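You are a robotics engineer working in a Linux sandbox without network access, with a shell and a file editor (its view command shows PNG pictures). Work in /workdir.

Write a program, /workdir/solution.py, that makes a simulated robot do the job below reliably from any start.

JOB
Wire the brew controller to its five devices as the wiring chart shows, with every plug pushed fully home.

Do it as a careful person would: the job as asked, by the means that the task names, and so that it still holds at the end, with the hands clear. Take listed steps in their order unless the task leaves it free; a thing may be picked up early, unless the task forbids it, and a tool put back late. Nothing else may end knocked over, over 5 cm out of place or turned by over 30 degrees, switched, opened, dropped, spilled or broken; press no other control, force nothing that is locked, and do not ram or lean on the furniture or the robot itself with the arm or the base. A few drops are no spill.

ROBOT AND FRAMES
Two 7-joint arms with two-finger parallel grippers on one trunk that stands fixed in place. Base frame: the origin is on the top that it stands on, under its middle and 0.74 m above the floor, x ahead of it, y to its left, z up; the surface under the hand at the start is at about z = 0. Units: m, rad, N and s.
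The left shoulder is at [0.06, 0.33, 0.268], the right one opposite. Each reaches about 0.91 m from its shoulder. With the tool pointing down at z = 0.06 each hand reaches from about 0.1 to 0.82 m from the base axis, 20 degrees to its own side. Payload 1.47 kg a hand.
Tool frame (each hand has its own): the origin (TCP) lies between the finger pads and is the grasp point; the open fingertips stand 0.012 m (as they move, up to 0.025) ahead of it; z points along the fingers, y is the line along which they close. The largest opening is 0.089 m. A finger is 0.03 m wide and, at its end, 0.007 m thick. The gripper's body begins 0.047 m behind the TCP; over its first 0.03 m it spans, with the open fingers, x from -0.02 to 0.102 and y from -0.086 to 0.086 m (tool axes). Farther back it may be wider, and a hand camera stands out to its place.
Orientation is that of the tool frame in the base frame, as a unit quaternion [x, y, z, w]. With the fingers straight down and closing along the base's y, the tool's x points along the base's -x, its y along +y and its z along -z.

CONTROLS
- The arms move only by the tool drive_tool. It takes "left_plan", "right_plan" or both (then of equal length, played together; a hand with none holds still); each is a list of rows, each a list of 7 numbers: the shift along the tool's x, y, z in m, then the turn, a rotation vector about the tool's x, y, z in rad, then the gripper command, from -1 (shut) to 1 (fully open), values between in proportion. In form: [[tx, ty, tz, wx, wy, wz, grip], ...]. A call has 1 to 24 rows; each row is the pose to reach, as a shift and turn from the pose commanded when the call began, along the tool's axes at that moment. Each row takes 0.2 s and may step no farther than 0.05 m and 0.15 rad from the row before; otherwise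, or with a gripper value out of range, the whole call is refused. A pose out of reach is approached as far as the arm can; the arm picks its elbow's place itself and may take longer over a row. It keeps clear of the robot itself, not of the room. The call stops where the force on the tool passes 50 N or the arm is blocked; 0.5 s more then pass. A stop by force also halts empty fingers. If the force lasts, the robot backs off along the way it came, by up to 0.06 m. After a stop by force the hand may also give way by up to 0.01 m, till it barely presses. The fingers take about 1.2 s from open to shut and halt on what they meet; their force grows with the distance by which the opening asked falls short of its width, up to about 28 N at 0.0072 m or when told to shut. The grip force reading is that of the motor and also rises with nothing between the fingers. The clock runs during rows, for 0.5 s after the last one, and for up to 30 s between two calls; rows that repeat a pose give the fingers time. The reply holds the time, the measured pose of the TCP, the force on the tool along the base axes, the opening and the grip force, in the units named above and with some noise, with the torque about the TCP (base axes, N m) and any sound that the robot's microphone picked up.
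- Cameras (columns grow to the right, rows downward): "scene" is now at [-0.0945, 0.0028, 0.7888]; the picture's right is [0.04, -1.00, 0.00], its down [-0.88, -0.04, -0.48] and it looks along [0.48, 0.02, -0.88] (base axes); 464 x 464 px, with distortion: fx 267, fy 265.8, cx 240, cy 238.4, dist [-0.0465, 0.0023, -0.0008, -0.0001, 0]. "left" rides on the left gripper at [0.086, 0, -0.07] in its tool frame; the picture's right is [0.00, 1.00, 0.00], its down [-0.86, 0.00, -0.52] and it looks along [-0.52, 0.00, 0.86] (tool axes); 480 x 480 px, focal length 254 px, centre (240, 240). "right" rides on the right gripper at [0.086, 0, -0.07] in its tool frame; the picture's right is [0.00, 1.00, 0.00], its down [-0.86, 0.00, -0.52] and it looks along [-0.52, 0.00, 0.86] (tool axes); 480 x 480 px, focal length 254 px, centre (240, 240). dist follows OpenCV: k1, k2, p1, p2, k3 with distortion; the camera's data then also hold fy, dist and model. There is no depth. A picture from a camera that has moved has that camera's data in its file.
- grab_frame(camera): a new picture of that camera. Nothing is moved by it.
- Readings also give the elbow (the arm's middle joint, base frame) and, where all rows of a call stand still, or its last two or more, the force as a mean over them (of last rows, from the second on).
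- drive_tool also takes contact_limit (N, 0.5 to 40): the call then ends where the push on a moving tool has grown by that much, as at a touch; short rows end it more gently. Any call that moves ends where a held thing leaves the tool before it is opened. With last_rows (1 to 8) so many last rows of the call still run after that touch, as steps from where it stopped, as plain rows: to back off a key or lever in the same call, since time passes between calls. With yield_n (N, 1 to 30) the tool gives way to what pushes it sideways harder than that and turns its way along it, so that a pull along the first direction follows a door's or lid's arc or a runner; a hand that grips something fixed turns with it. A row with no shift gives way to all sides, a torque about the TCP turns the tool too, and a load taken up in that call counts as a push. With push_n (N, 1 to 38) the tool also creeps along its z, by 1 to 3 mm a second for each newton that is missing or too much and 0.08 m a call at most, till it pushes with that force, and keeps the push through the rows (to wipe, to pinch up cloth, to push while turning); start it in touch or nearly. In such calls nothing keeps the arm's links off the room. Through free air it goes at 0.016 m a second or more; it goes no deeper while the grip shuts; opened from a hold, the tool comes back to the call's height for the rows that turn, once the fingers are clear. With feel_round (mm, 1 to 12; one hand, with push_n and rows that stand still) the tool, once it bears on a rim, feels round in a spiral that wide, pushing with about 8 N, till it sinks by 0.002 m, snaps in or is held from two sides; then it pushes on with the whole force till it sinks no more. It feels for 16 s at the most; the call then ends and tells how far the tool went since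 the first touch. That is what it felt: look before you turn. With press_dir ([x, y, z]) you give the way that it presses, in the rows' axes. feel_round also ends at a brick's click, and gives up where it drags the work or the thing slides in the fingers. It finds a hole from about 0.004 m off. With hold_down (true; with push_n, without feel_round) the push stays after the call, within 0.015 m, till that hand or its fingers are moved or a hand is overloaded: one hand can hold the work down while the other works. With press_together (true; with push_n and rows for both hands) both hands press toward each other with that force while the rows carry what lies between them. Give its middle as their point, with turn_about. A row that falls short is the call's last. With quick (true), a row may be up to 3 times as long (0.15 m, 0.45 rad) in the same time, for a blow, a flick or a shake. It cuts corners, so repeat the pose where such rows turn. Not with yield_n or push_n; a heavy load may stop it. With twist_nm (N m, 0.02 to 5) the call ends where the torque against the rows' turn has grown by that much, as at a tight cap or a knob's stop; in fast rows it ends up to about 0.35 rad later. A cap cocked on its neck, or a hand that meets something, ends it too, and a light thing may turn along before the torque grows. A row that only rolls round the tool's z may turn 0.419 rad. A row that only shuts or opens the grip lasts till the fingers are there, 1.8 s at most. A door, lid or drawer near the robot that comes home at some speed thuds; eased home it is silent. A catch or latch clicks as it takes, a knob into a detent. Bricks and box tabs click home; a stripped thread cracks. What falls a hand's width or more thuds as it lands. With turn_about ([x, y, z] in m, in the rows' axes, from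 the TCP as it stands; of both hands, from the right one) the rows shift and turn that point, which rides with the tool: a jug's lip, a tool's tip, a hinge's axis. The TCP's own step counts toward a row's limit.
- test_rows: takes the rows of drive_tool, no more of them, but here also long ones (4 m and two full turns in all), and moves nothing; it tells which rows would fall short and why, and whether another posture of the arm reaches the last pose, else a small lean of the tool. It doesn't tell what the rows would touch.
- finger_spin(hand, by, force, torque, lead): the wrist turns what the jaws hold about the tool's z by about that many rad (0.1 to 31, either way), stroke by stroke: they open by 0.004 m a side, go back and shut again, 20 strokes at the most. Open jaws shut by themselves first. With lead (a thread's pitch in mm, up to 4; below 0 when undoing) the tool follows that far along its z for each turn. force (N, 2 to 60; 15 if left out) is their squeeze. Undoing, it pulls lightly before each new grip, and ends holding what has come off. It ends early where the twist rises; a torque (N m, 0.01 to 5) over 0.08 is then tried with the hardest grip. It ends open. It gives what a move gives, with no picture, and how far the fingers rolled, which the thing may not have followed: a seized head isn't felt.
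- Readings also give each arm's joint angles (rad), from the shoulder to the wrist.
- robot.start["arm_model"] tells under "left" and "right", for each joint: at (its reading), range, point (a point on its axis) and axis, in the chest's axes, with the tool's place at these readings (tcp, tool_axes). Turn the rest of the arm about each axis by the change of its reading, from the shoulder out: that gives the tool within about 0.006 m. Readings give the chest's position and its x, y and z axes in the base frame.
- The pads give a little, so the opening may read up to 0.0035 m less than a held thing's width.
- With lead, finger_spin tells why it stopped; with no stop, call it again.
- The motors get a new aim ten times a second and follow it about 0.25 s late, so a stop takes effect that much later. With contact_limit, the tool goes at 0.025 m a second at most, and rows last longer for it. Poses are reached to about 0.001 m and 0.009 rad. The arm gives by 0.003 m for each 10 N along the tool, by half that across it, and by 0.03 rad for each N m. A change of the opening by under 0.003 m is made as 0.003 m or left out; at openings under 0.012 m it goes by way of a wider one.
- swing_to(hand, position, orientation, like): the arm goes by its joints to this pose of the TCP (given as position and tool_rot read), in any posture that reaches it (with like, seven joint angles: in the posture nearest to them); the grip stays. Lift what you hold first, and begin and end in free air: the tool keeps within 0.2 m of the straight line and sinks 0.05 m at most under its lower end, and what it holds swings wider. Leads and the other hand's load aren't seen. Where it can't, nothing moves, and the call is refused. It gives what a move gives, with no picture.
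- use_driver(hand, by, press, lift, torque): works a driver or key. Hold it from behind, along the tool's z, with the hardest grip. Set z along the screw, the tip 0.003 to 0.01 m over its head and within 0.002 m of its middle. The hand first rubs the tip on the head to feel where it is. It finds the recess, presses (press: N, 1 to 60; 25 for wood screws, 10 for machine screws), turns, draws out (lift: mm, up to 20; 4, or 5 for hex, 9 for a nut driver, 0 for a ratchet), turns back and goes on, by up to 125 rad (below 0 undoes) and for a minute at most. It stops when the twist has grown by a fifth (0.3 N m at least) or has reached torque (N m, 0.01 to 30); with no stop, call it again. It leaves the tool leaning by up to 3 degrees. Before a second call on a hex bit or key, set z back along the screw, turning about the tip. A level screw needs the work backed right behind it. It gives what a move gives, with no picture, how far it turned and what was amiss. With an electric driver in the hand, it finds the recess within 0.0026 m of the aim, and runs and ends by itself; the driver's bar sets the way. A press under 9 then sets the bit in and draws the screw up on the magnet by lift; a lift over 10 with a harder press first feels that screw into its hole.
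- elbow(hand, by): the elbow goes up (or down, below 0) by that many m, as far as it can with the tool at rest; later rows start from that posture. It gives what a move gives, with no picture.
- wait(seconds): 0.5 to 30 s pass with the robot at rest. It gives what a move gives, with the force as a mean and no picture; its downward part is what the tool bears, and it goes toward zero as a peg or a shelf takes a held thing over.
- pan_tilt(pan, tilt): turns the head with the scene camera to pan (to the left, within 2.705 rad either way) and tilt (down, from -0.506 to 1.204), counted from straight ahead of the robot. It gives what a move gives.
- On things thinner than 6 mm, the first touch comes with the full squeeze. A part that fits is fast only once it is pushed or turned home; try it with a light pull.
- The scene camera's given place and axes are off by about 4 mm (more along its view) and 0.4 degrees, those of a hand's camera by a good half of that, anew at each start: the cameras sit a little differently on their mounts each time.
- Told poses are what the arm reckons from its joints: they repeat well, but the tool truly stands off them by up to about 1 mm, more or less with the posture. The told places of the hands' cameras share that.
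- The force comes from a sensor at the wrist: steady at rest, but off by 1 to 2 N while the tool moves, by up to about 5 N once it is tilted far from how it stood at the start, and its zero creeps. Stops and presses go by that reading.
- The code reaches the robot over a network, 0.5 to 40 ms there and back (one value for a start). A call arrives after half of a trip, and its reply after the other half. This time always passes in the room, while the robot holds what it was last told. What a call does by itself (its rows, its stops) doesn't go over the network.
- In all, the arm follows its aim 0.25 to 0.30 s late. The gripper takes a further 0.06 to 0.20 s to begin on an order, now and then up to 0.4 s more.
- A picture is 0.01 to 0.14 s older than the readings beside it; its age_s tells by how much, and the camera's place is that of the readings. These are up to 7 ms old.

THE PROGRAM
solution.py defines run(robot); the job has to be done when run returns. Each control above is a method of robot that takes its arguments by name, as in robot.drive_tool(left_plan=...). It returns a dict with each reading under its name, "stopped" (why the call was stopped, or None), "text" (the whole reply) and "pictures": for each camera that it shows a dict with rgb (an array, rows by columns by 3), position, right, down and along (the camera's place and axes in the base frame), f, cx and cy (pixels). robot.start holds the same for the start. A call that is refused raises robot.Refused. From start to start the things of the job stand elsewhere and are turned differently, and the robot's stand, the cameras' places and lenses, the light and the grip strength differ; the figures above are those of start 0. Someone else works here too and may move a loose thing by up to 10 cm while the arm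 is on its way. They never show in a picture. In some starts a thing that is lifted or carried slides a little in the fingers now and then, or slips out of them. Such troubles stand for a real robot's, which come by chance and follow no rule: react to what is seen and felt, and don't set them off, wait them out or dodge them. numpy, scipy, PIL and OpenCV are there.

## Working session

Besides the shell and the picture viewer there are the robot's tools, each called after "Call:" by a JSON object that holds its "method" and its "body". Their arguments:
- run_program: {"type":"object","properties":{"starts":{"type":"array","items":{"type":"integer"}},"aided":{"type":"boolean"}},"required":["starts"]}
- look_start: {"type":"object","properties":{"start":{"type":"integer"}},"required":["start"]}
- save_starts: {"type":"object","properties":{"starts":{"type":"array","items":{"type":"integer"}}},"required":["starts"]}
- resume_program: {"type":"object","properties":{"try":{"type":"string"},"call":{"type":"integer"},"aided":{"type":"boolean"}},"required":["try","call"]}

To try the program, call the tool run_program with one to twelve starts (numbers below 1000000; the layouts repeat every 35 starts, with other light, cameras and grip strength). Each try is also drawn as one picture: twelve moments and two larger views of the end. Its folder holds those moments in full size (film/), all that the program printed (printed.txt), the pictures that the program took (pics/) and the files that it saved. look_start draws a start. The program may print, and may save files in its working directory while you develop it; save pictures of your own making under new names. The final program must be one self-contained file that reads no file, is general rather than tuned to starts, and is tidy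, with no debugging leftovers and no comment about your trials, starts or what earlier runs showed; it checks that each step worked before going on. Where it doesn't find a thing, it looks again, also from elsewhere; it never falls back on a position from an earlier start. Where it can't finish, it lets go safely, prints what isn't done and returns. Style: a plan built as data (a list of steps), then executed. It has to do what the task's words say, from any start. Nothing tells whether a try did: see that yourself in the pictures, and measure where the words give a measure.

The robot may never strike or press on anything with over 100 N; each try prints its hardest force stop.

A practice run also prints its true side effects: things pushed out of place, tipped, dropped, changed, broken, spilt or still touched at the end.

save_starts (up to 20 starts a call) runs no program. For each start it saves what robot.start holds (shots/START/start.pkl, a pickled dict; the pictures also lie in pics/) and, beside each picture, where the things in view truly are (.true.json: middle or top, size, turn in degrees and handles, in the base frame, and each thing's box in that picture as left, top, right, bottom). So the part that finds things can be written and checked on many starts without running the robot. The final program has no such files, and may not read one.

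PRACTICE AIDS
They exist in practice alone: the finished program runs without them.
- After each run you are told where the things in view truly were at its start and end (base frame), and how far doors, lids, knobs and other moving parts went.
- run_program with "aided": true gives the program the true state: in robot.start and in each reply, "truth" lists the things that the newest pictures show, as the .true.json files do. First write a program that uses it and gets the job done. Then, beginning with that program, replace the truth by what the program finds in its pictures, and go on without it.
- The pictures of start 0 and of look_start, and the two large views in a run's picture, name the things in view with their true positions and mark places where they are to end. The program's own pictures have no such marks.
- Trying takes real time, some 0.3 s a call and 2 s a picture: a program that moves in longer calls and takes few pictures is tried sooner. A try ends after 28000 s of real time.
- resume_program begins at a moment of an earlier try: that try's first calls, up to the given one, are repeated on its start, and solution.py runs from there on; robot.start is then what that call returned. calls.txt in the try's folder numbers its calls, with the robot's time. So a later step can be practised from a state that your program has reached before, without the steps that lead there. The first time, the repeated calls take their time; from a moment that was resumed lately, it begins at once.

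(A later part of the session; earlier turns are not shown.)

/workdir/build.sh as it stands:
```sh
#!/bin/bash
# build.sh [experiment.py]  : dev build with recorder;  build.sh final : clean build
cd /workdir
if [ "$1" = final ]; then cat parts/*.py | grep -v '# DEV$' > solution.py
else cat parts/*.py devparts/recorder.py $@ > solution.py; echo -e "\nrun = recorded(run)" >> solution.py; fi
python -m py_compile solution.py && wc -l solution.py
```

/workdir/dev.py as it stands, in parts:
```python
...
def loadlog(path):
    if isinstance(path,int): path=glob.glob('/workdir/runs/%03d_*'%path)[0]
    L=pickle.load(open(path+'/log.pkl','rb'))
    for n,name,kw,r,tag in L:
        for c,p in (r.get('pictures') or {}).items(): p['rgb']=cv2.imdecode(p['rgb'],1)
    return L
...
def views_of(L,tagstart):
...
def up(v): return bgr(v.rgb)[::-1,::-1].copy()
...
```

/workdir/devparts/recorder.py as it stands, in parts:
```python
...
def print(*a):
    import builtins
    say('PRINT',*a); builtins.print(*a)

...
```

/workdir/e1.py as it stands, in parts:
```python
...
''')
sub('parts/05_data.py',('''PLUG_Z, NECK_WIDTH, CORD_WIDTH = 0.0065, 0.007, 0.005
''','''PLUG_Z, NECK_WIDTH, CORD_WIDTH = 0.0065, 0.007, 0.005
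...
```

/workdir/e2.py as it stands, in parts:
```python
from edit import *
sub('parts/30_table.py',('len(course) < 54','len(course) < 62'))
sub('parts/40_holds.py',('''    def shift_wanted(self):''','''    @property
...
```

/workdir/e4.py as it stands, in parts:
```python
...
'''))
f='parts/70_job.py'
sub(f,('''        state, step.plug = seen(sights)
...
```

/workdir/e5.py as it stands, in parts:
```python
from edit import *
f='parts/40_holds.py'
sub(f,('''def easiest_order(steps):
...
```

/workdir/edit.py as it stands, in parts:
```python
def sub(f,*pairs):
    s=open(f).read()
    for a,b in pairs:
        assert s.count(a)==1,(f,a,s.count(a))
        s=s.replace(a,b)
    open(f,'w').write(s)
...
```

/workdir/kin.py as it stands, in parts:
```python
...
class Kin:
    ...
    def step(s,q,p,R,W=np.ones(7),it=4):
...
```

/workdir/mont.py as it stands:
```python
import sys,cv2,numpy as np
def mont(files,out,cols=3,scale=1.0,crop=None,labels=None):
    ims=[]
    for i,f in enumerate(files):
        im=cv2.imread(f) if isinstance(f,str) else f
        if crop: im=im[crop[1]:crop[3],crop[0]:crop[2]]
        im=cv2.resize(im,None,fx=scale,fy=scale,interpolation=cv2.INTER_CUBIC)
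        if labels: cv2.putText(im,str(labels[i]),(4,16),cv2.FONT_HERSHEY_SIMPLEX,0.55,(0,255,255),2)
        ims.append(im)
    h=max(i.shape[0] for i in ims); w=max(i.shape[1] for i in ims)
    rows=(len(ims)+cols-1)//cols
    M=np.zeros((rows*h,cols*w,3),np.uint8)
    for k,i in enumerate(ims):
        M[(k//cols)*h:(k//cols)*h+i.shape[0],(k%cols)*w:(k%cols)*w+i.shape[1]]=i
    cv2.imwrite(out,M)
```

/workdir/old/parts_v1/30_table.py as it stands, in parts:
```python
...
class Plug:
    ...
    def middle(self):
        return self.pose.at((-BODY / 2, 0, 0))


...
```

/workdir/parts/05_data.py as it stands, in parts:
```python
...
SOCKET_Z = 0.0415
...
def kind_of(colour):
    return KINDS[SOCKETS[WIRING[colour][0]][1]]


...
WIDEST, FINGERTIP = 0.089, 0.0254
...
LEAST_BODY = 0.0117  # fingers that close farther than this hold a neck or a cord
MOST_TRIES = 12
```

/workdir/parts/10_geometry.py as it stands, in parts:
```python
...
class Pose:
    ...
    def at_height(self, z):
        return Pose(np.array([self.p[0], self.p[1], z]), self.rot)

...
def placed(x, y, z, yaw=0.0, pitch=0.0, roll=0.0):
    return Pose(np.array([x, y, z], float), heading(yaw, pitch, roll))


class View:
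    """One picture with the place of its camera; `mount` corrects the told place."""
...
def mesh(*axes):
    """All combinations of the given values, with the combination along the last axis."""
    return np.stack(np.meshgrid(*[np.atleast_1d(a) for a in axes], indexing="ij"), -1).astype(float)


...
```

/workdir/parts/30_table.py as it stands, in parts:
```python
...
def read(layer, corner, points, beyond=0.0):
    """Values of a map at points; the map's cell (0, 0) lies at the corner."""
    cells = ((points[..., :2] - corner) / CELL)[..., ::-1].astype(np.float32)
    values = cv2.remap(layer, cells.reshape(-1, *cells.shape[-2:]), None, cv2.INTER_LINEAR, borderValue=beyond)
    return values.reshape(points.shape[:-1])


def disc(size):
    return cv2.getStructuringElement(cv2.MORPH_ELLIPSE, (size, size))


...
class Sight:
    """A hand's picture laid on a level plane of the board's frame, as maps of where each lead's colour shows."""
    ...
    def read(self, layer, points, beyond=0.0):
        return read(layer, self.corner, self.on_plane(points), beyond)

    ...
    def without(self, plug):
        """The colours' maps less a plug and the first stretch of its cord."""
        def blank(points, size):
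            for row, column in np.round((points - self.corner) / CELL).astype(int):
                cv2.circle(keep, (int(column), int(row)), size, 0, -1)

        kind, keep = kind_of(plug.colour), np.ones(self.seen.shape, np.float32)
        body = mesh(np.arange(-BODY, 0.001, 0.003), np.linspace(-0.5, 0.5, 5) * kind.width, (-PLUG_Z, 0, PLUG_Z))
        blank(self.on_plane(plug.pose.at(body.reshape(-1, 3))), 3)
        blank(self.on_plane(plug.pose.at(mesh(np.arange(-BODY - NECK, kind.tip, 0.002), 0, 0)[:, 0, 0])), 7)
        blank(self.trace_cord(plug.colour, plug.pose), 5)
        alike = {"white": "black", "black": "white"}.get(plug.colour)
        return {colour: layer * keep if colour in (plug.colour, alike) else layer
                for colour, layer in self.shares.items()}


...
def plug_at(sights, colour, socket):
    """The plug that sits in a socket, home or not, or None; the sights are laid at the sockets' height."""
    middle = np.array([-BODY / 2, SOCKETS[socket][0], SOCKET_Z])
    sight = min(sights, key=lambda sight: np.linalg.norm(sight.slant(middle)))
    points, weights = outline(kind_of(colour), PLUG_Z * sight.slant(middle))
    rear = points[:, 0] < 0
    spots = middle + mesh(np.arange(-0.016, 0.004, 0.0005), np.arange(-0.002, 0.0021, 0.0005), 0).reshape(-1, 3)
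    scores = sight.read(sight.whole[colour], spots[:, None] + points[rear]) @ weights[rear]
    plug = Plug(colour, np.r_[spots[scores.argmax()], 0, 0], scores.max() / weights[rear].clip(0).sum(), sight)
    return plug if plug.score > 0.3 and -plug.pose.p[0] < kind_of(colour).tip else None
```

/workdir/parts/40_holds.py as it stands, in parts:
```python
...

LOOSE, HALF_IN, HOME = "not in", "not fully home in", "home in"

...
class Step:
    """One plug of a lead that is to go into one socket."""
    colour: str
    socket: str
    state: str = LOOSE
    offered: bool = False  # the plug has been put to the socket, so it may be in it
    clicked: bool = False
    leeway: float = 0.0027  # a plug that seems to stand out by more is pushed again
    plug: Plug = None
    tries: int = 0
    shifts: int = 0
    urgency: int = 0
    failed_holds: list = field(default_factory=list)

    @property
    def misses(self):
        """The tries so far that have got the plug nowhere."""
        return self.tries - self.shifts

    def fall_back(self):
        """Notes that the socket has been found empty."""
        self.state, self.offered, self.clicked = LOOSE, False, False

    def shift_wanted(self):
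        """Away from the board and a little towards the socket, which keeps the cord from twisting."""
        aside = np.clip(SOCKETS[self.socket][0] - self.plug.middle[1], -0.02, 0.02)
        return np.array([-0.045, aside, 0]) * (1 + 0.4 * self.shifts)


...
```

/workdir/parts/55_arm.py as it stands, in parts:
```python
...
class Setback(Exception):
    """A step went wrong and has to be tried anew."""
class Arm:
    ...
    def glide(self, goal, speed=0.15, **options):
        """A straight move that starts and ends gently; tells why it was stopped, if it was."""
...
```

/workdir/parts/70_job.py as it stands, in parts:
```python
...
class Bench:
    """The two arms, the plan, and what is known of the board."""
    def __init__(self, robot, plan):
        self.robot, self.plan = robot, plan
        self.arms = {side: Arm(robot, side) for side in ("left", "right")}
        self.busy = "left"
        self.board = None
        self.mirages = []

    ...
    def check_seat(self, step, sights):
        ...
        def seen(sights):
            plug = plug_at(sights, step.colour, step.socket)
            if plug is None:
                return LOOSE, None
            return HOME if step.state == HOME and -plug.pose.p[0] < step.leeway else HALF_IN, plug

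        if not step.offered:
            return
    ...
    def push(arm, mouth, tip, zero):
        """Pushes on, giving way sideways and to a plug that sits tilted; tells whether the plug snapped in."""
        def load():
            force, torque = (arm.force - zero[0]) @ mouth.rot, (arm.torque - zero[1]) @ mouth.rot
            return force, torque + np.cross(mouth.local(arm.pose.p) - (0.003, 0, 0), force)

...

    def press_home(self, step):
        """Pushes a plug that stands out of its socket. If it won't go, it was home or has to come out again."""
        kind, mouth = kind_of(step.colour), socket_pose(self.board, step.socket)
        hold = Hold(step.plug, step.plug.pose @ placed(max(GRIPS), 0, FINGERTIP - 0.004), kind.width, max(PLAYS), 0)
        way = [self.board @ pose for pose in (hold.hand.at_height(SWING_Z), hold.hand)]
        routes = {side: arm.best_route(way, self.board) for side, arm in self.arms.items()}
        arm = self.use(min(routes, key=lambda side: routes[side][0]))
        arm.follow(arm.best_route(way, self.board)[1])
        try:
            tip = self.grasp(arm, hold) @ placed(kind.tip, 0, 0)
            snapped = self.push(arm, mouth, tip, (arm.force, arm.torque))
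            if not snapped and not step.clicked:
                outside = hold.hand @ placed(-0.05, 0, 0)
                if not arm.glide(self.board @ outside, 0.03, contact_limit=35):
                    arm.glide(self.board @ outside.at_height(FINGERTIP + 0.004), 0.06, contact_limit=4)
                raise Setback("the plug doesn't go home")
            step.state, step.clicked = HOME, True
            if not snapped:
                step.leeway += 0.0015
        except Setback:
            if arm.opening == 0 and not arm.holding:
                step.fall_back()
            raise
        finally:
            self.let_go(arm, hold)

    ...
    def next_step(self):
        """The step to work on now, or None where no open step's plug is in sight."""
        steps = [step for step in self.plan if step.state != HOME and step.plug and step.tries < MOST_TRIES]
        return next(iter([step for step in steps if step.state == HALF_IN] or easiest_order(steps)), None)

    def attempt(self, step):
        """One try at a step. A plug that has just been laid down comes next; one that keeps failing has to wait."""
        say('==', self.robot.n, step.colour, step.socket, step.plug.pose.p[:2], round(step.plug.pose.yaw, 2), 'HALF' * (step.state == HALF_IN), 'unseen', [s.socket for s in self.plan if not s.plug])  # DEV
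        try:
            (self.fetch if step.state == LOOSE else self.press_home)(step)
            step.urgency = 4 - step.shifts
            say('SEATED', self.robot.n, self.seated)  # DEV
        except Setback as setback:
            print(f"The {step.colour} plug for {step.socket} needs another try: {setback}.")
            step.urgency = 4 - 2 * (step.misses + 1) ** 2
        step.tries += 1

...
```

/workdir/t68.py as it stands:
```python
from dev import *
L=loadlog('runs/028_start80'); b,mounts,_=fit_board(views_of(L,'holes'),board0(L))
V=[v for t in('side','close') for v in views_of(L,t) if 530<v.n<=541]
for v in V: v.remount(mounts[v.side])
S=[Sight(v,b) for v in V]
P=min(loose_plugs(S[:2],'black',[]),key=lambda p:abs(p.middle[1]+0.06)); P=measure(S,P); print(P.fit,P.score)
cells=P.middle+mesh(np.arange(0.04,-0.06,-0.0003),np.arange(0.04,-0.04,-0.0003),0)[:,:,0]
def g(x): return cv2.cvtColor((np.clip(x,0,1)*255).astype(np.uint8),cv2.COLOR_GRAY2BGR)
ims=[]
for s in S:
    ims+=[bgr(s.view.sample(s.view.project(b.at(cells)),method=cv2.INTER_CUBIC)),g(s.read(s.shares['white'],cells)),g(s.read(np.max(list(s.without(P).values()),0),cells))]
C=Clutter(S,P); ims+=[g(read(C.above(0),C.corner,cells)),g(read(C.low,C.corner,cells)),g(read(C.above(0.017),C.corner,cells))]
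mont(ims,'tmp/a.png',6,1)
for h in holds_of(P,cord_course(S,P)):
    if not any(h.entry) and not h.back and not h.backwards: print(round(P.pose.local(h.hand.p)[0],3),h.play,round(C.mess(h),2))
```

View /workdir/tmp/a.png

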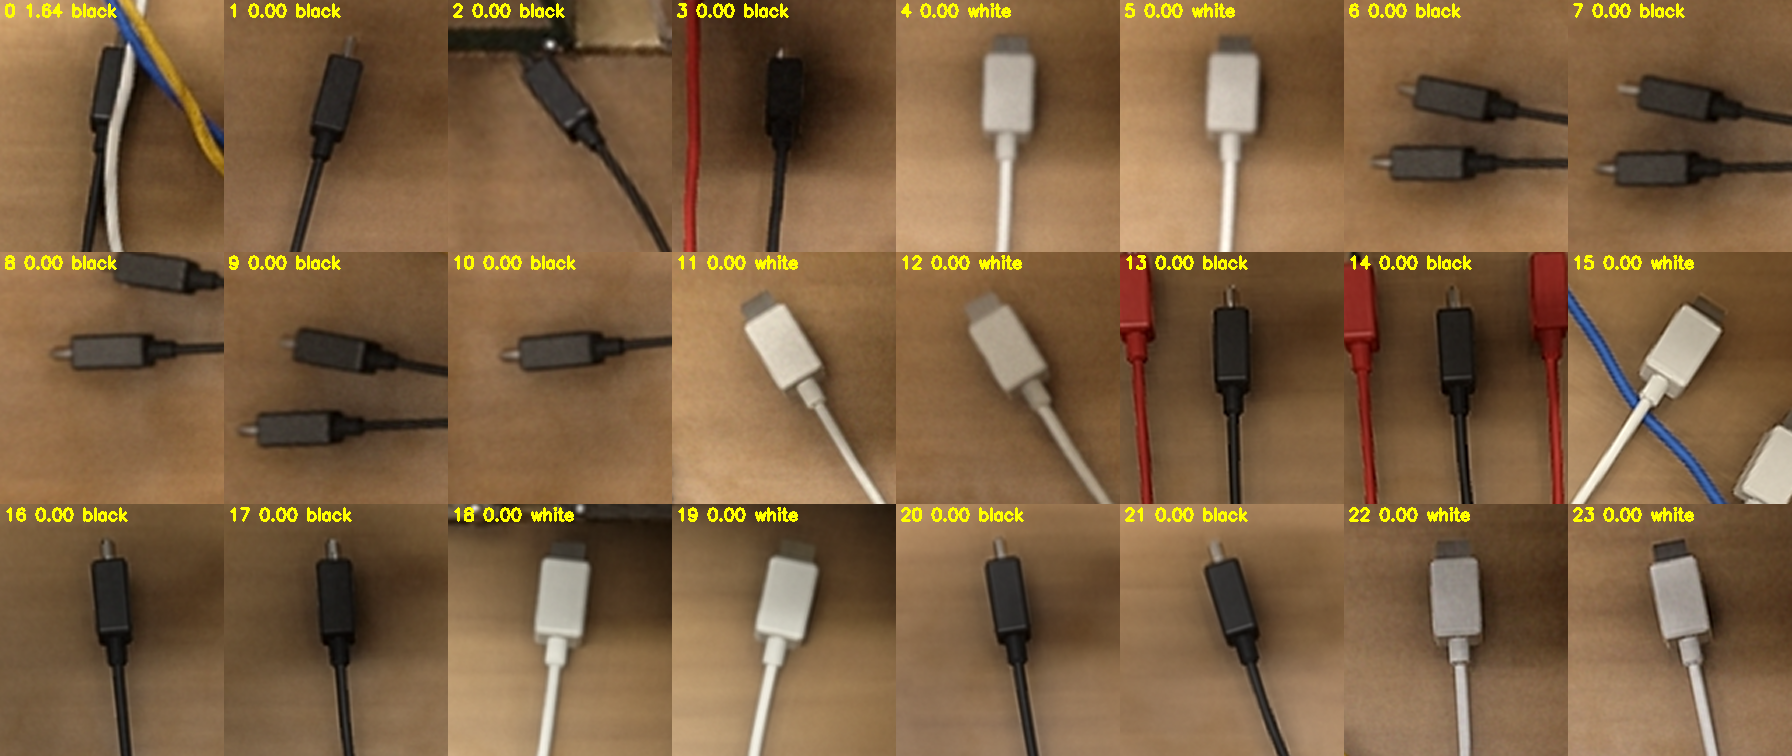

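```bash
cd /workdir && python - <<'E'
from edit import sub,between
sub('parts/30_table.py',('''        alike = {"white": "black", "black": "white"}.get(plug.colour)
        return {colour: layer * keep if colour in (plug.colour, alike) else layer
                for colour, layer in self.shares.items()}
''','''        masks = {plug.colour: keep}
        alike = {"white": "black", "black": "white"}.get(plug.colour)
        if alike:  # glints and shade on the plug pass for this colour, but unlike a cord they end with the plug
            patches, count = ndimage.label(self.shares[alike] > 0.7)
            runs_on = np.bincount(patches.ravel(), (keep * (patches > 0)).ravel(), count + 1) > 40
            masks[alike] = np.maximum(keep, cv2.dilate(runs_on[patches].astype(np.float32), disc(3)))
        return {colour: layer * masks.get(colour, 1) for colour, layer in self.shares.items()}
'''),('''    return plug if plug.score > 0.3 and -plug.pose.p[0] < kind_of(colour).tip else None
''','''    return plug if plug.score > 0.3 and -plug.pose.p[0] < kind_of(colour).tip else None


def pinches(plug):
    """Whether another lead's cord runs right up to the front of a plug that sits in a socket."""
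    starts = kind_of(plug.colour).width / 2 + 0.003 * np.arange(4)
    fan = mesh((-1, 1), starts, np.linspace(0, 1.2, 13), np.arange(0.002, 0.026, 0.001))
    side, start, angle, far = np.moveaxis(fan, -1, 0)
    rays = np.stack([-0.002 - far * np.cos(angle), plug.middle[1] + side * (start + far * np.sin(angle)),
                     np.full_like(far, SOCKET_Z)], -1)
    others = [cv2.dilate(layer, disc(3)) for colour, layer in plug.sight.shares.items() if colour != plug.colour]
    return np.percentile([plug.sight.read(layer, rays) for layer in others], 20, axis=-1).max() > 0.85
'''))
sub('parts/40_holds.py',('LOOSE, HALF_IN, HOME = "not in", "not fully home in", "home in"','LOOSE, HALF_IN, PINCHING, HOME = "not in", "not fully home in", "pinching a cord at", "home in"'),
('''    shifts: int = 0
''','''    shifts: int = 0
    pulls: int = 0
'''))
sub('parts/05_data.py',('MOST_TRIES = 12','MOST_TRIES, MOST_PULLS = 12, 2'))
J='parts/70_job.py'
sub(J,('''        self.board = None
''','''        self.board, self.latest = None, None
'''),('''                return LOOSE, None
''','''                return LOOSE, None
            if step is self.latest and step.pulls < MOST_PULLS and pinches(plug):
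                return PINCHING, plug
'''),('''if step.state == HALF_IN] or easiest''','''if step.state != LOOSE] or easiest'''),
('''        try:
            (self.fetch if step.state == LOOSE else self.press_home)(step)''','''        self.latest = step
        try:
            (self.fetch if step.state == LOOSE else self.mend)(step)'''),
('''    def press_home(self, step):
        """Pushes a plug that stands out of its socket. If it won't go, it was home or has to come out again."""''',
'''    def pull_out(self, arm, hold):
        """Draws a held plug out of its socket and lowers it to the table."""
        outside = hold.hand @ placed(-0.05, 0, 0)
        if not arm.glide(self.board @ outside, 0.03, contact_limit=35):
            arm.glide(self.board @ outside.at_height(FINGERTIP + 0.004), 0.06, contact_limit=4)

    def mend(self, step):
        """Pushes home a plug that stands out of its socket. One that pinches a cord or won't snap in comes out."""'''),
('''            snapped = self.push(arm, mouth, tip, (arm.force, arm.torque))
            if not snapped and not step.clicked:
                outside = hold.hand @ placed(-0.05, 0, 0)
                if not arm.glide(self.board @ outside, 0.03, contact_limit=35):
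                    arm.glide(self.board @ outside.at_height(FINGERTIP + 0.004), 0.06, contact_limit=4)
''','''            if step.state == PINCHING:
                step.pulls += 1
                self.pull_out(arm, hold)
                raise Setback("it has pinched another cord")
            snapped = self.push(arm, mouth, tip, (arm.force, arm.torque))
            if not snapped and not step.clicked:
                self.pull_out(arm, hold)
'''))
E
cat > t70.py <<'E'
from dev import *
I=pickle.load(open('tmp/ins.pkl','rb'))
for o in I:
    v=View.__new__(View); v.__dict__.update(o['view']); v.rgb=v.rgb.astype(np.float32)
    p=plug_at([Sight(v,o['board'],SOCKET_Z)],o['colour'],o['socket'])
    if p is None or pinches(p): print(o['run'],o['n'],o['socket'],'NONE' if p is None else 'PINCH')
E
python t70.py; python t68.py | tail -8; cat mkresume.sh devparts/_resume.py
```

```text
025_start4 129 controller TEMP PINCH
028_start80 555 controller POWER PINCH
-0.02 0.011 2.16
-0.02 0.006 1.82
-0.026 0.011 1.82
-0.026 0.006 1.57
-0.032 0.011 1.49
-0.032 0.006 1.35
-0.043 0.011 1.17
-0.043 0.006 1.11
#!/bin/bash
# mkresume.sh TRY : dev build that can be resumed in that try
cat > devparts/_resume.py <<F

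_run0 = run
_Step0 = Step
def run(robot):
    first = pickle.load(open('/workdir/runs/$1/log.pkl', 'rb'))[0][3]
    for p in first['pictures'].values(): p['rgb'] = cv2.imdecode(p['rgb'], 1)
    robot.start = {**first, **robot.start, 'pictures': first['pictures']}
    seated = []
    for l in open('/workdir/runs/$1/dev.txt'):
        if l.startswith('SEATED') and int(l.split()[1]) <= $2: seated = eval(l.split(None, 2)[2])
    global Step
    Step = lambda c, s: _Step0(c, s, HOME if s in seated else LOOSE, s in seated, s in seated)
    global HOLE_VIEWS
    _fs = Bench.find_sockets
    def fs(self):
        L = pickle.load(open('/workdir/runs/$1/log.pkl', 'rb'))
        V = []
        for n, name, kw, r, tag in L:
            if name == 'grab_frame' and tag == 'holes':
                p = r['pictures'][kw['camera']]; p['rgb'] = cv2.imdecode(p['rgb'], 1); V.append(View(p, kw['camera']))
        self.board, mounts, _ = fit_board(V, find_board([View(p) for p in first['pictures'].values()])[0])
        for s, a in self.arms.items(): a.mount = mounts[s]; a.opening = a.gap
    Bench.find_sockets = fs
    _run0(robot)
F
./build.sh devparts/_resume.py $3

_run0 = run
_Step0 = Step
def run(robot):
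    first = pickle.load(open('/workdir/runs/023_start17/log.pkl', 'rb'))[0][3]
    for p in first['pictures'].values(): p['rgb'] = cv2.imdecode(p['rgb'], 1)
    robot.start = {**first, **robot.start, 'pictures': first['pictures']}
    seated = []
    for l in open('/workdir/runs/023_start17/dev.txt'):
        if l.startswith('SEATED') and int(l.split()[1]) <= 577: seated = eval(l.split(None, 2)[2])
    global Step
    Step = lambda c, s: _Step0(c, s, HOME if s in seated else LOOSE)
    global HOLE_VIEWS
    _fs = Bench.find_sockets
    def fs(self):
        L = pickle.load(open('/workdir/runs/023_start17/log.pkl', 'rb'))
        V = []
        for n, name, kw, r, tag in L:
            if name == 'grab_frame' and tag == 'holes':
                p = r['pictures'][kw['camera']]; p['rgb'] = cv2.imdecode(p['rgb'], 1); V.append(View(p, kw['camera']))
        self.board, mounts, _ = fit_board(V, find_board([View(p) for p in first['pictures'].values()])[0])
        for s, a in self.arms.items(): a.mount = mounts[s]; a.opening = a.gap
    Bench.find_sockets = fs
    _run0(robot)
```

```bash
cd /workdir && cat > devparts/_latest.py <<'E'

_work0 = Bench.work
def _work(self):
    self.latest = [s for s in self.plan if s.socket == 'controller POWER'][0]
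    _work0(self)
Bench.work = _work
E
./mkresume.sh 028_start80 575 devparts/_latest.py; sed -n 572,578p runs/028_start80/calls.txt
```

```text
1678 solution.py
572 959.8 s drive_tool
573 960.5 s drive_tool
574 962.1 s drive_tool
575 970.9 s drive_tool
576 972.8 s swing_to
577 974.7 s swing_to
578 975.5 s drive_tool
```

Call:
{"method": "resume_program", "body": {"try": "028_start80", "call": 575, "aided": true}}

```text
start 80: the program ran to its end; ended at 1458 s after 279 calls; force stops 0; side effects: none; picture: runs/029_start80/film.png
truly, at the start (base frame, m): red lead middle [0.287, 0.328, 0.003]; red plug middle [0.416, 0.361, 0.007], turned -91.0 degrees; red plug middle [0.415, 0.293, 0.007], turned -91.0 degrees; black lead middle [0.217, 0.064, 0.003]; black plug middle [0.34, 0.115, 0.007], turned -82.0 degrees; black plug middle [0.348, 0.047, 0.007], turned -82.0 degrees; blue lead middle [0.346, 0.011, 0.005]; blue plug middle [0.459, 0.08, 0.007], turned -72.0 degrees; blue plug middle [0.481, 0.015, 0.007], turned -72.0 degrees; white lead middle [0.325, -0.071, 0.003]; white plug middle [0.45, -0.025, 0.007], turned -85.0 degrees; white plug middle [0.456, -0.093, 0.007], turned -85.0 degrees; yellow lead middle [0.337, -0.294, 0.003]; yellow plug middle [0.427, -0.194, 0.007], turned -56.0 degrees; yellow plug middle [0.465, -0.251, 0.007], turned -57.0 degrees; airlock bell middle [0.355, 0.435, 0.019], turned -90.0 degrees
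truly, at the end (base frame, m): red lead middle [0.392, 0.162, 0.023]; red plug middle [0.501, 0.228, 0.042], turned -89.0 degrees; red plug middle [0.502, 0.124, 0.042], turned -91.0 degrees; black lead middle [0.395, 0.203, 0.016]; black plug middle [0.502, 0.34, 0.042], turned -90.0 degrees; black plug middle [0.501, 0.087, 0.042], turned -89.0 degrees; blue lead middle [0.391, -0.114, 0.022]; blue plug middle [0.504, 0.013, 0.042], turned -90.0 degrees; blue plug middle [0.504, -0.252, 0.042], turned -90.0 degrees; white lead middle [0.422, 0.01, 0.024]; white plug middle [0.501, -0.023, 0.042], turned -91.0 degrees; white plug middle [0.501, -0.101, 0.042], turned -92.0 degrees; yellow lead middle [0.391, -0.077, 0.02]; yellow plug middle [0.504, 0.05, 0.042], turned -90.0 degrees; yellow plug middle [0.504, -0.182, 0.042], turned -90.0 degrees; airlock bell middle [0.355, 0.435, 0.019], turned -90.0 degrees
The black plug for controller POWER needs another try: it has pinched another cord.
The black plug for BATTERY needs another try: the fingers don't hold the lead as they should.
The black plug for BATTERY needs another try: the fingers can't get down round the lead.
All ten plugs are home.
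```

```bash
cd /workdir && python - <<'E'
from dev import *
L=loadlog('runs/029_start80'); 
V=[v for t in ('survey','seat') for v in views_of(L,t) if abs(v.hand.p[1]-0.06)<0.08]; V.sort(key=lambda v:v.n); V=V[:4]+V[-1:]
mont([up(v) for v in V],'tmp/a.png',5,1,(50,130,430,480),[f'{v.n} {v.tag}' for v in V])
E
./build.sh
```

```text
1648 solution.py
```

View /workdir/tmp/a.png

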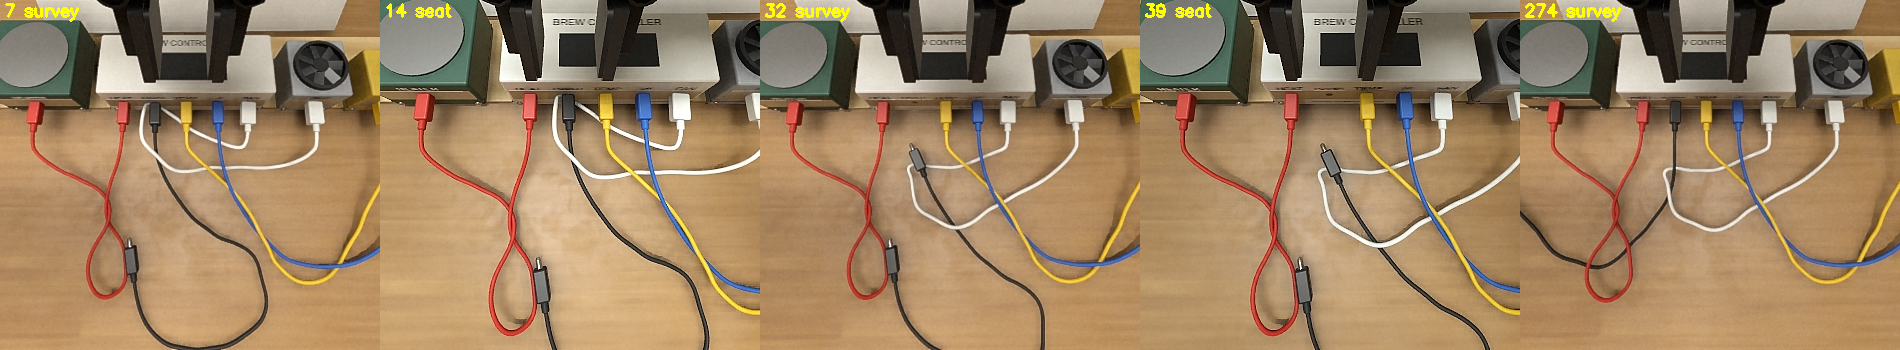

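Call:
{"method": "run_program", "body": {"starts": [80,71,72,75,76,77,79,82,84,86], "aided": true}}

```text
start 80: the program ran to its end; ended at 1331 s after 772 calls; force stops 1, the hardest at 50 N; side effects: none; picture: runs/030_start80/film.png
truly, at the start (base frame, m): red lead middle [0.287, 0.328, 0.003]; red plug middle [0.416, 0.361, 0.007], turned -91.0 degrees; red plug middle [0.415, 0.293, 0.007], turned -91.0 degrees; black lead middle [0.217, 0.064, 0.003]; black plug middle [0.34, 0.115, 0.007], turned -82.0 degrees; black plug middle [0.348, 0.047, 0.007], turned -82.0 degrees; blue lead middle [0.346, 0.011, 0.005]; blue plug middle [0.459, 0.08, 0.007], turned -72.0 degrees; blue plug middle [0.481, 0.015, 0.007], turned -72.0 degrees; white lead middle [0.325, -0.071, 0.003]; white plug middle [0.45, -0.025, 0.007], turned -85.0 degrees; white plug middle [0.456, -0.093, 0.007], turned -85.0 degrees; yellow lead middle [0.337, -0.294, 0.003]; yellow plug middle [0.427, -0.194, 0.007], turned -56.0 degrees; yellow plug middle [0.465, -0.251, 0.007], turned -57.0 degrees; airlock bell middle [0.355, 0.435, 0.019], turned -90.0 degrees
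truly, at the end (base frame, m): red lead middle [0.393, 0.148, 0.022]; red plug middle [0.501, 0.228, 0.042], turned -89.0 degrees; red plug middle [0.502, 0.124, 0.042], turned -90.0 degrees; black lead middle [0.39, 0.213, 0.02]; black plug middle [0.501, 0.34, 0.041], turned -90.0 degrees; black plug middle [0.502, 0.087, 0.042], turned -90.0 degrees; blue lead middle [0.39, -0.118, 0.024]; blue plug middle [0.504, 0.013, 0.042], turned -89.0 degrees; blue plug middle [0.504, -0.252, 0.042], turned -90.0 degrees; white lead middle [0.377, -0.057, 0.017]; white plug middle [0.501, -0.024, 0.041], turned -90.0 degrees; white plug middle [0.501, -0.102, 0.042], turned -90.0 degrees; yellow lead middle [0.387, -0.067, 0.022]; yellow plug middle [0.504, 0.05, 0.042], turned -90.0 degrees; yellow plug middle [0.504, -0.182, 0.042], turned -90.0 degrees; airlock bell middle [0.355, 0.435, 0.019], turned -90.0 degrees
The blue plug for controller pH needs another try: the plug doesn't go home.
The black plug for BATTERY needs another try: the plug doesn't go home.
All ten plugs are home.

start 71: the program ran to its end; ended at 1207 s after 714 calls; force stops 0; side effects: none; picture: runs/030_start71/film.png
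truly, at the start (base frame, m): red lead middle [0.321, 0.371, 0.003]; red plug middle [0.453, 0.389, 0.007], turned -97.0 degrees; red plug middle [0.445, 0.321, 0.007], turned -97.0 degrees; black lead middle [0.348, 0.117, 0.004]; black plug middle [0.444, 0.212, 0.007], turned -62.0 degrees; black plug middle [0.475, 0.151, 0.007], turned -61.0 degrees; blue lead middle [0.335, 0.083, 0.005]; blue plug middle [0.472, 0.075, 0.007], turned -109.0 degrees; blue plug middle [0.447, 0.013, 0.007], turned -103.0 degrees; white lead middle [0.277, -0.03, 0.003]; white plug middle [0.41, -0.032, 0.007], turned -106.0 degrees; white plug middle [0.391, -0.098, 0.007], turned -106.0 degrees; yellow lead middle [0.235, -0.116, 0.003]; yellow plug middle [0.366, -0.146, 0.007], turned -117.0 degrees; yellow plug middle [0.335, -0.207, 0.007], turned -117.0 degrees; airlock bell middle [0.445, 0.435, 0.019], turned -90.0 degrees
truly, at the end (base frame, m): red lead middle [0.392, 0.155, 0.019]; red plug middle [0.501, 0.228, 0.042], turned -89.0 degrees; red plug middle [0.502, 0.124, 0.042], turned -90.0 degrees; black lead middle [0.428, 0.163, 0.033]; black plug middle [0.501, 0.34, 0.042], turned -89.0 degrees; black plug middle [0.501, 0.087, 0.042], turned -89.0 degrees; blue lead middle [0.401, -0.096, 0.024]; blue plug middle [0.504, 0.013, 0.042], turned -91.0 degrees; blue plug middle [0.504, -0.252, 0.042], turned -91.0 degrees; white lead middle [0.376, -0.06, 0.016]; white plug middle [0.501, -0.024, 0.042], turned -90.0 degrees; white plug middle [0.501, -0.102, 0.041], turned -91.0 degrees; yellow lead middle [0.387, -0.069, 0.022]; yellow plug middle [0.504, 0.05, 0.042], turned -90.0 degrees; yellow plug middle [0.504, -0.182, 0.042], turned -90.0 degrees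; airlock bell middle [0.355, 0.435, 0.019], turned -90.0 degrees
The black plug for controller POWER needs another try: the plug doesn't go home.
The black plug for BATTERY needs another try: the fingers can't get down round the lead.
All ten plugs are home.

start 72: the program ran to its end; ended at 1308 s after 745 calls; force stops 0; side effects: none; picture: runs/030_start72/film.png
truly, at the start (base frame, m): red lead middle [0.215, 0.213, 0.003]; red plug middle [0.347, 0.226, 0.007], turned -99.0 degrees; red plug middle [0.336, 0.159, 0.007], turned -99.0 degrees; black lead middle [0.229, -0.066, 0.004]; black plug middle [0.336, 0.019, 0.007], turned -63.0 degrees; black plug middle [0.355, -0.045, 0.007], turned -69.0 degrees; blue lead middle [0.346, 0.0, 0.003]; blue plug middle [0.472, 0.048, 0.007], turned -83.0 degrees; blue plug middle [0.48, -0.019, 0.007], turned -84.0 degrees; white lead middle [0.303, -0.126, 0.004]; white plug middle [0.425, -0.156, 0.007], turned -126.0 degrees; white plug middle [0.403, -0.221, 0.007], turned -119.0 degrees; yellow lead middle [0.339, -0.182, 0.003]; yellow plug middle [0.467, -0.225, 0.007], turned -123.0 degrees; yellow plug middle [0.43, -0.282, 0.007], turned -123.0 degrees; airlock bell middle [0.445, 0.335, 0.019], turned -90.0 degrees
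truly, at the end (base frame, m): red lead middle [0.376, 0.072, 0.021]; red plug middle [0.502, 0.128, 0.042], turned -90.0 degrees; red plug middle [0.502, 0.024, 0.042], turned -90.0 degrees; black lead middle [0.39, 0.113, 0.02]; black plug middle [0.502, 0.24, 0.042], turned -90.0 degrees; black plug middle [0.502, -0.013, 0.042], turned -90.0 degrees; blue lead middle [0.431, -0.22, 0.037]; blue plug middle [0.504, -0.087, 0.042], turned -89.0 degrees; blue plug middle [0.504, -0.352, 0.042], turned -90.0 degrees; white lead middle [0.376, -0.157, 0.018]; white plug middle [0.501, -0.124, 0.042], turned -90.0 degrees; white plug middle [0.501, -0.202, 0.042], turned -90.0 degrees; yellow lead middle [0.388, -0.161, 0.021]; yellow plug middle [0.504, -0.05, 0.042], turned 3.0 degrees; yellow plug middle [0.504, -0.282, 0.042], turned -90.0 degrees; stick thermometer middle [0.455, 0.55, 0.067], turned -90.0 degrees
The yellow plug for controller TEMP needs another try: the fingers don't hold the lead as they should.
All ten plugs are home.

start 75: the program ran to its end; ended at 976 s after 603 calls; force stops 0; side effects: none; picture: runs/030_start75/film.png
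truly, at the start (base frame, m): red lead middle [0.25, 0.275, 0.003]; red plug middle [0.38, 0.248, 0.007], turned -117.0 degrees; red plug middle [0.349, 0.187, 0.007], turned -117.0 degrees; black lead middle [0.353, 0.18, 0.003]; black plug middle [0.464, 0.254, 0.007], turned -71.0 degrees; black plug middle [0.486, 0.19, 0.007], turned -71.0 degrees; blue lead middle [0.277, 0.022, 0.003]; blue plug middle [0.41, 0.046, 0.007], turned -94.0 degrees; blue plug middle [0.405, -0.022, 0.007], turned -94.0 degrees; white lead middle [0.321, -0.124, 0.004]; white plug middle [0.442, -0.073, 0.007], turned -76.0 degrees; white plug middle [0.453, -0.138, 0.007], turned -86.0 degrees; yellow lead middle [0.275, -0.201, 0.003]; yellow plug middle [0.409, -0.202, 0.007], turned -102.0 degrees; yellow plug middle [0.393, -0.267, 0.007], turned -105.0 degrees; airlock bell middle [0.355, 0.435, 0.019], turned -90.0 degrees
truly, at the end (base frame, m): red lead middle [0.377, 0.166, 0.018]; red plug middle [0.502, 0.228, 0.042], turned -90.0 degrees; red plug middle [0.502, 0.124, 0.042], turned -90.0 degrees; black lead middle [0.39, 0.215, 0.022]; black plug middle [0.502, 0.34, 0.042], turned -90.0 degrees; black plug middle [0.502, 0.087, 0.042], turned -91.0 degrees; blue lead middle [0.393, -0.108, 0.023]; blue plug middle [0.504, 0.013, 0.042], turned -90.0 degrees; blue plug middle [0.504, -0.252, 0.042], turned -91.0 degrees; white lead middle [0.376, -0.056, 0.018]; white plug middle [0.501, -0.024, 0.042], turned -90.0 degrees; white plug middle [0.501, -0.102, 0.042], turned -90.0 degrees; yellow lead middle [0.388, -0.074, 0.023]; yellow plug middle [0.504, 0.05, 0.042], turned -89.0 degrees; yellow plug middle [0.504, -0.182, 0.042], turned -90.0 degrees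; airlock bell middle [0.355, 0.435, 0.019], turned -90.0 degrees
All ten plugs are home.

start 76: the program ran to its end; ended at 968 s after 588 calls; force stops 0; side effects: none; picture: runs/030_start76/film.png
truly, at the start (base frame, m): red lead middle [0.169, 0.222, 0.003]; red plug middle [0.294, 0.265, 0.007], turned -86.0 degrees; red plug middle [0.299, 0.197, 0.007], turned -86.0 degrees; black lead middle [0.303, 0.127, 0.003]; black plug middle [0.429, 0.167, 0.007], turned -87.0 degrees; black plug middle [0.433, 0.099, 0.007], turned -87.0 degrees; blue lead middle [0.23, -0.008, 0.003]; blue plug middle [0.365, 0.001, 0.007], turned -101.0 degrees; blue plug middle [0.352, -0.066, 0.007], turned -101.0 degrees; white lead middle [0.248, -0.159, 0.003]; white plug middle [0.37, -0.108, 0.007], turned -82.0 degrees; white plug middle [0.379, -0.175, 0.007], turned -82.0 degrees; yellow lead middle [0.248, -0.33, 0.003]; yellow plug middle [0.346, -0.238, 0.007], turned -61.0 degrees; yellow plug middle [0.378, -0.298, 0.007], turned -61.0 degrees; wiring chart middle [0.671, 0.057, 0.133], turned -88.0 degrees
truly, at the end (base frame, m): red lead middle [0.326, 0.122, 0.02]; red plug middle [0.452, 0.178, 0.042], turned -90.0 degrees; red plug middle [0.452, 0.074, 0.042], turned -90.0 degrees; black lead middle [0.34, 0.163, 0.02]; black plug middle [0.452, 0.29, 0.042], turned -90.0 degrees; black plug middle [0.452, 0.037, 0.042], turned -90.0 degrees; blue lead middle [0.343, -0.157, 0.022]; blue plug middle [0.454, -0.037, 0.042], turned -90.0 degrees; blue plug middle [0.454, -0.302, 0.042], turned -90.0 degrees; white lead middle [0.327, -0.125, 0.018]; white plug middle [0.451, -0.074, 0.042], turned -90.0 degrees; white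 plug middle [0.451, -0.152, 0.042], turned -90.0 degrees; yellow lead middle [0.339, -0.126, 0.021]; yellow plug middle [0.454, 0.0, 0.042], turned -89.0 degrees; yellow plug middle [0.454, -0.232, 0.042], turned -90.0 degrees; airlock bell middle [0.395, 0.385, 0.019], turned -90.0 degrees
All ten plugs are home.

start 77: the program ran to its end; ended at 1142 s after 686 calls; force stops 0; side effects: none; picture: runs/030_start77/film.png
truly, at the start (base frame, m): red lead middle [0.365, 0.258, 0.003]; red plug middle [0.496, 0.276, 0.007], turned -97.0 degrees; red plug middle [0.488, 0.208, 0.007], turned -97.0 degrees; black lead middle [0.25, 0.093, 0.003]; black plug middle [0.382, 0.075, 0.007], turned -113.0 degrees; black plug middle [0.355, 0.012, 0.007], turned -113.0 degrees; blue lead middle [0.334, 0.051, 0.004]; blue plug middle [0.468, 0.057, 0.007], turned -106.0 degrees; blue plug middle [0.449, -0.009, 0.007], turned -106.0 degrees; white lead middle [0.34, -0.136, 0.003]; white plug middle [0.471, -0.117, 0.007], turned -96.0 degrees; white plug middle [0.464, -0.184, 0.007], turned -97.0 degrees; yellow lead middle [0.324, -0.357, 0.003]; yellow plug middle [0.421, -0.263, 0.007], turned -61.0 degrees; yellow plug middle [0.454, -0.323, 0.007], turned -61.0 degrees; wiring chart middle [0.731, 0.0, 0.133], turned -90.0 degrees
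truly, at the end (base frame, m): red lead middle [0.376, 0.13, 0.02]; red plug middle [0.502, 0.178, 0.042], turned -90.0 degrees; red plug middle [0.502, 0.074, 0.042], turned -90.0 degrees; black lead middle [0.44, 0.187, 0.027]; black plug middle [0.501, 0.29, 0.042], turned -90.0 degrees; black plug middle [0.502, 0.038, 0.042], turned -92.0 degrees; blue lead middle [0.391, -0.173, 0.023]; blue plug middle [0.504, -0.037, 0.042], turned -90.0 degrees; blue plug middle [0.504, -0.302, 0.042], turned -90.0 degrees; white lead middle [0.376, -0.107, 0.018]; white plug middle [0.501, -0.073, 0.042], turned -90.0 degrees; white plug middle [0.501, -0.151, 0.042], turned -90.0 degrees; yellow lead middle [0.389, -0.122, 0.021]; yellow plug middle [0.504, 0.0, 0.042], turned -90.0 degrees; yellow plug middle [0.504, -0.232, 0.042], turned -90.0 degrees; airlock bell middle [0.355, 0.385, 0.019], turned -90.0 degrees
The red plug for HEATER needs another try: another cord may still lie on the plug.
All ten plugs are home.

start 79: the program ran to its end; ended at 1059 s after 614 calls; force stops 0; side effects: none; picture: runs/030_start79/film.png
truly, at the start (base frame, m): red lead middle [0.357, 0.232, 0.003]; red plug middle [0.492, 0.229, 0.007], turned -109.0 degrees; red plug middle [0.47, 0.165, 0.007], turned -109.0 degrees; black lead middle [0.288, 0.071, 0.003]; black plug middle [0.421, 0.076, 0.007], turned -103.0 degrees; black plug middle [0.406, 0.009, 0.007], turned -103.0 degrees; blue lead middle [0.31, -0.081, 0.003]; blue plug middle [0.443, -0.056, 0.007], turned -94.0 degrees; blue plug middle [0.438, -0.124, 0.007], turned -94.0 degrees; white lead middle [0.282, -0.245, 0.003]; white plug middle [0.397, -0.178, 0.007], turned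 -75.0 degrees; white plug middle [0.415, -0.244, 0.007], turned -75.0 degrees; yellow lead middle [0.327, -0.402, 0.003]; yellow plug middle [0.459, -0.376, 0.007], turned -94.0 degrees; yellow plug middle [0.455, -0.444, 0.007], turned -94.0 degrees; airlock bell middle [0.445, 0.285, 0.019], turned -90.0 degrees
truly, at the end (base frame, m): red lead middle [0.392, 0.014, 0.02]; red plug middle [0.502, 0.078, 0.042], turned -89.0 degrees; red plug middle [0.502, -0.026, 0.042], turned -91.0 degrees; black lead middle [0.389, 0.062, 0.024]; black plug middle [0.502, 0.19, 0.042], turned -90.0 degrees; black plug middle [0.502, -0.063, 0.042], turned -90.0 degrees; blue lead middle [0.398, -0.256, 0.025]; blue plug middle [0.504, -0.137, 0.042], turned -90.0 degrees; blue plug middle [0.504, -0.402, 0.042], turned -90.0 degrees; white lead middle [0.383, -0.181, 0.02]; white plug middle [0.501, -0.174, 0.042], turned -90.0 degrees; white plug middle [0.501, -0.252, 0.042], turned -90.0 degrees; yellow lead middle [0.413, -0.206, 0.03]; yellow plug middle [0.504, -0.1, 0.042], turned -90.0 degrees; yellow plug middle [0.503, -0.332, 0.042], turned -91.0 degrees; stick thermometer middle [0.455, 0.5, 0.067], turned -90.0 degrees
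All ten plugs are home.

start 82: the program ran to its end; ended at 1099 s after 656 calls; force stops 0; side effects: none; picture: runs/030_start82/film.png
truly, at the start (base frame, m): red lead middle [0.29, 0.157, 0.003]; red plug middle [0.416, 0.199, 0.007], turned -87.0 degrees; red plug middle [0.42, 0.131, 0.007], turned -87.0 degrees; black lead middle [0.273, 0.127, 0.003]; black plug middle [0.401, 0.164, 0.007], turned -89.0 degrees; black plug middle [0.402, 0.096, 0.007], turned -89.0 degrees; blue lead middle [0.29, -0.005, 0.003]; blue plug middle [0.41, 0.057, 0.007], turned -77.0 degrees; blue plug middle [0.426, -0.009, 0.007], turned -77.0 degrees; white lead middle [0.173, -0.009, 0.004]; white plug middle [0.308, -0.022, 0.009], turned -109.0 degrees; white plug middle [0.28, -0.078, 0.007], turned -107.0 degrees; yellow lead middle [0.19, -0.233, 0.003]; yellow plug middle [0.324, -0.237, 0.007], turned -106.0 degrees; yellow plug middle [0.306, -0.302, 0.007], turned -106.0 degrees; airlock bell middle [0.395, 0.385, 0.019], turned -90.0 degrees
truly, at the end (base frame, m): red lead middle [0.327, 0.118, 0.018]; red plug middle [0.451, 0.178, 0.042], turned -90.0 degrees; red plug middle [0.451, 0.074, 0.041], turned -90.0 degrees; black lead middle [0.339, 0.165, 0.022]; black plug middle [0.452, 0.29, 0.042], turned -90.0 degrees; black plug middle [0.451, 0.038, 0.042], turned -91.0 degrees; blue lead middle [0.344, -0.156, 0.023]; blue plug middle [0.454, -0.037, 0.042], turned -90.0 degrees; blue plug middle [0.454, -0.302, 0.042], turned -91.0 degrees; white lead middle [0.327, -0.12, 0.017]; white plug middle [0.451, -0.074, 0.042], turned -90.0 degrees; white plug middle [0.451, -0.152, 0.042], turned -90.0 degrees; yellow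 lead middle [0.338, -0.123, 0.022]; yellow plug middle [0.454, 0.0, 0.042], turned -90.0 degrees; yellow plug middle [0.454, -0.232, 0.042], turned -90.0 degrees; airlock bell middle [0.395, 0.385, 0.019], turned -90.0 degrees
The black plug for controller POWER needs another try: the plug is not where it was seen.
The red plug for controller HEAT needs another try: the plug is not where it was seen.
All ten plugs are home.

start 84: the program ran to its end; ended at 995 s after 571 calls; force stops 0; side effects: none; picture: runs/030_start84/film.png
truly, at the start (base frame, m): red lead middle [0.255, 0.355, 0.003]; red plug middle [0.388, 0.351, 0.007], turned -106.0 degrees; red plug middle [0.368, 0.286, 0.007], turned -106.0 degrees; black lead middle [0.264, 0.14, 0.003]; black plug middle [0.386, 0.194, 0.007], turned -81.0 degrees; black plug middle [0.396, 0.126, 0.007], turned -81.0 degrees; blue lead middle [0.299, 0.026, 0.003]; blue plug middle [0.425, 0.074, 0.007], turned -84.0 degrees; blue plug middle [0.432, 0.006, 0.007], turned -84.0 degrees; white lead middle [0.326, -0.086, 0.003]; white plug middle [0.452, -0.044, 0.007], turned -87.0 degrees; white plug middle [0.456, -0.112, 0.007], turned -87.0 degrees; yellow lead middle [0.209, -0.105, 0.004]; yellow plug middle [0.343, -0.098, 0.007], turned -102.0 degrees; yellow plug middle [0.329, -0.165, 0.007], turned -102.0 degrees; wiring chart middle [0.719, 0.029, 0.133], turned -91.0 degrees
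truly, at the end (base frame, m): red lead middle [0.376, 0.172, 0.02]; red plug middle [0.502, 0.228, 0.042], turned -90.0 degrees; red plug middle [0.502, 0.124, 0.042], turned -90.0 degrees; black lead middle [0.39, 0.213, 0.02]; black plug middle [0.502, 0.34, 0.042], turned -90.0 degrees; black plug middle [0.502, 0.087, 0.042], turned -90.0 degrees; blue lead middle [0.393, -0.113, 0.025]; blue plug middle [0.504, 0.013, 0.042], turned -90.0 degrees; blue plug middle [0.504, -0.252, 0.042], turned -91.0 degrees; white lead middle [0.377, -0.054, 0.018]; white plug middle [0.501, -0.024, 0.042], turned -90.0 degrees; white plug middle [0.501, -0.102, 0.042], turned -90.0 degrees; yellow lead middle [0.389, -0.079, 0.022]; yellow plug middle [0.504, 0.05, 0.042], turned -90.0 degrees; yellow plug middle [0.504, -0.182, 0.042], turned -90.0 degrees; airlock bell middle [0.355, 0.435, 0.019], turned -90.0 degrees
All ten plugs are home.

start 86: the program ran to its end; ended at 1141 s after 714 calls; force stops 0; side effects: none; picture: runs/030_start86/film.png
truly, at the start (base frame, m): red lead middle [0.329, 0.342, 0.003]; red plug middle [0.466, 0.352, 0.007], turned -109.0 degrees; red plug middle [0.443, 0.288, 0.007], turned -109.0 degrees; black lead middle [0.229, 0.176, 0.003]; black plug middle [0.361, 0.185, 0.007], turned -101.0 degrees; black plug middle [0.348, 0.118, 0.007], turned -101.0 degrees; blue lead middle [0.297, 0.073, 0.003]; blue plug middle [0.432, 0.105, 0.007], turned -97.0 degrees; blue plug middle [0.423, 0.037, 0.007], turned -97.0 degrees; white lead middle [0.232, -0.118, 0.003]; white plug middle [0.361, -0.086, 0.007], turned -91.0 degrees; white plug middle [0.36, -0.154, 0.007], turned -91.0 degrees; yellow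 lead middle [0.305, -0.306, 0.003]; yellow plug middle [0.387, -0.199, 0.007], turned -52.0 degrees; yellow plug middle [0.429, -0.253, 0.007], turned -52.0 degrees; wiring chart middle [0.681, 0.0, 0.133], turned -90.0 degrees
truly, at the end (base frame, m): red lead middle [0.341, 0.11, 0.022]; red plug middle [0.452, 0.178, 0.042], turned -89.0 degrees; red plug middle [0.451, 0.074, 0.042], turned -89.0 degrees; black lead middle [0.342, 0.164, 0.02]; black plug middle [0.451, 0.29, 0.042], turned -92.0 degrees; black plug middle [0.452, 0.037, 0.042], turned -91.0 degrees; blue lead middle [0.364, -0.155, 0.032]; blue plug middle [0.454, -0.037, 0.042], turned -90.0 degrees; blue plug middle [0.454, -0.302, 0.042], turned -91.0 degrees; white lead middle [0.326, -0.118, 0.018]; white plug middle [0.451, -0.074, 0.042], turned -90.0 degrees; white plug middle [0.451, -0.152, 0.042], turned -90.0 degrees; yellow lead middle [0.339, -0.127, 0.023]; yellow plug middle [0.454, 0.0, 0.042], turned -90.0 degrees; yellow plug middle [0.454, -0.232, 0.042], turned -90.0 degrees; airlock bell middle [0.395, 0.385, 0.019], turned -90.0 degrees
The red plug for controller HEAT needs another try: the fingers can't get down round the lead.
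The red plug for controller HEAT needs another try: the fingers can't get down round the lead.
The red plug for controller HEAT needs another try: the fingers can't get down round the lead.
All ten plugs are home.
```

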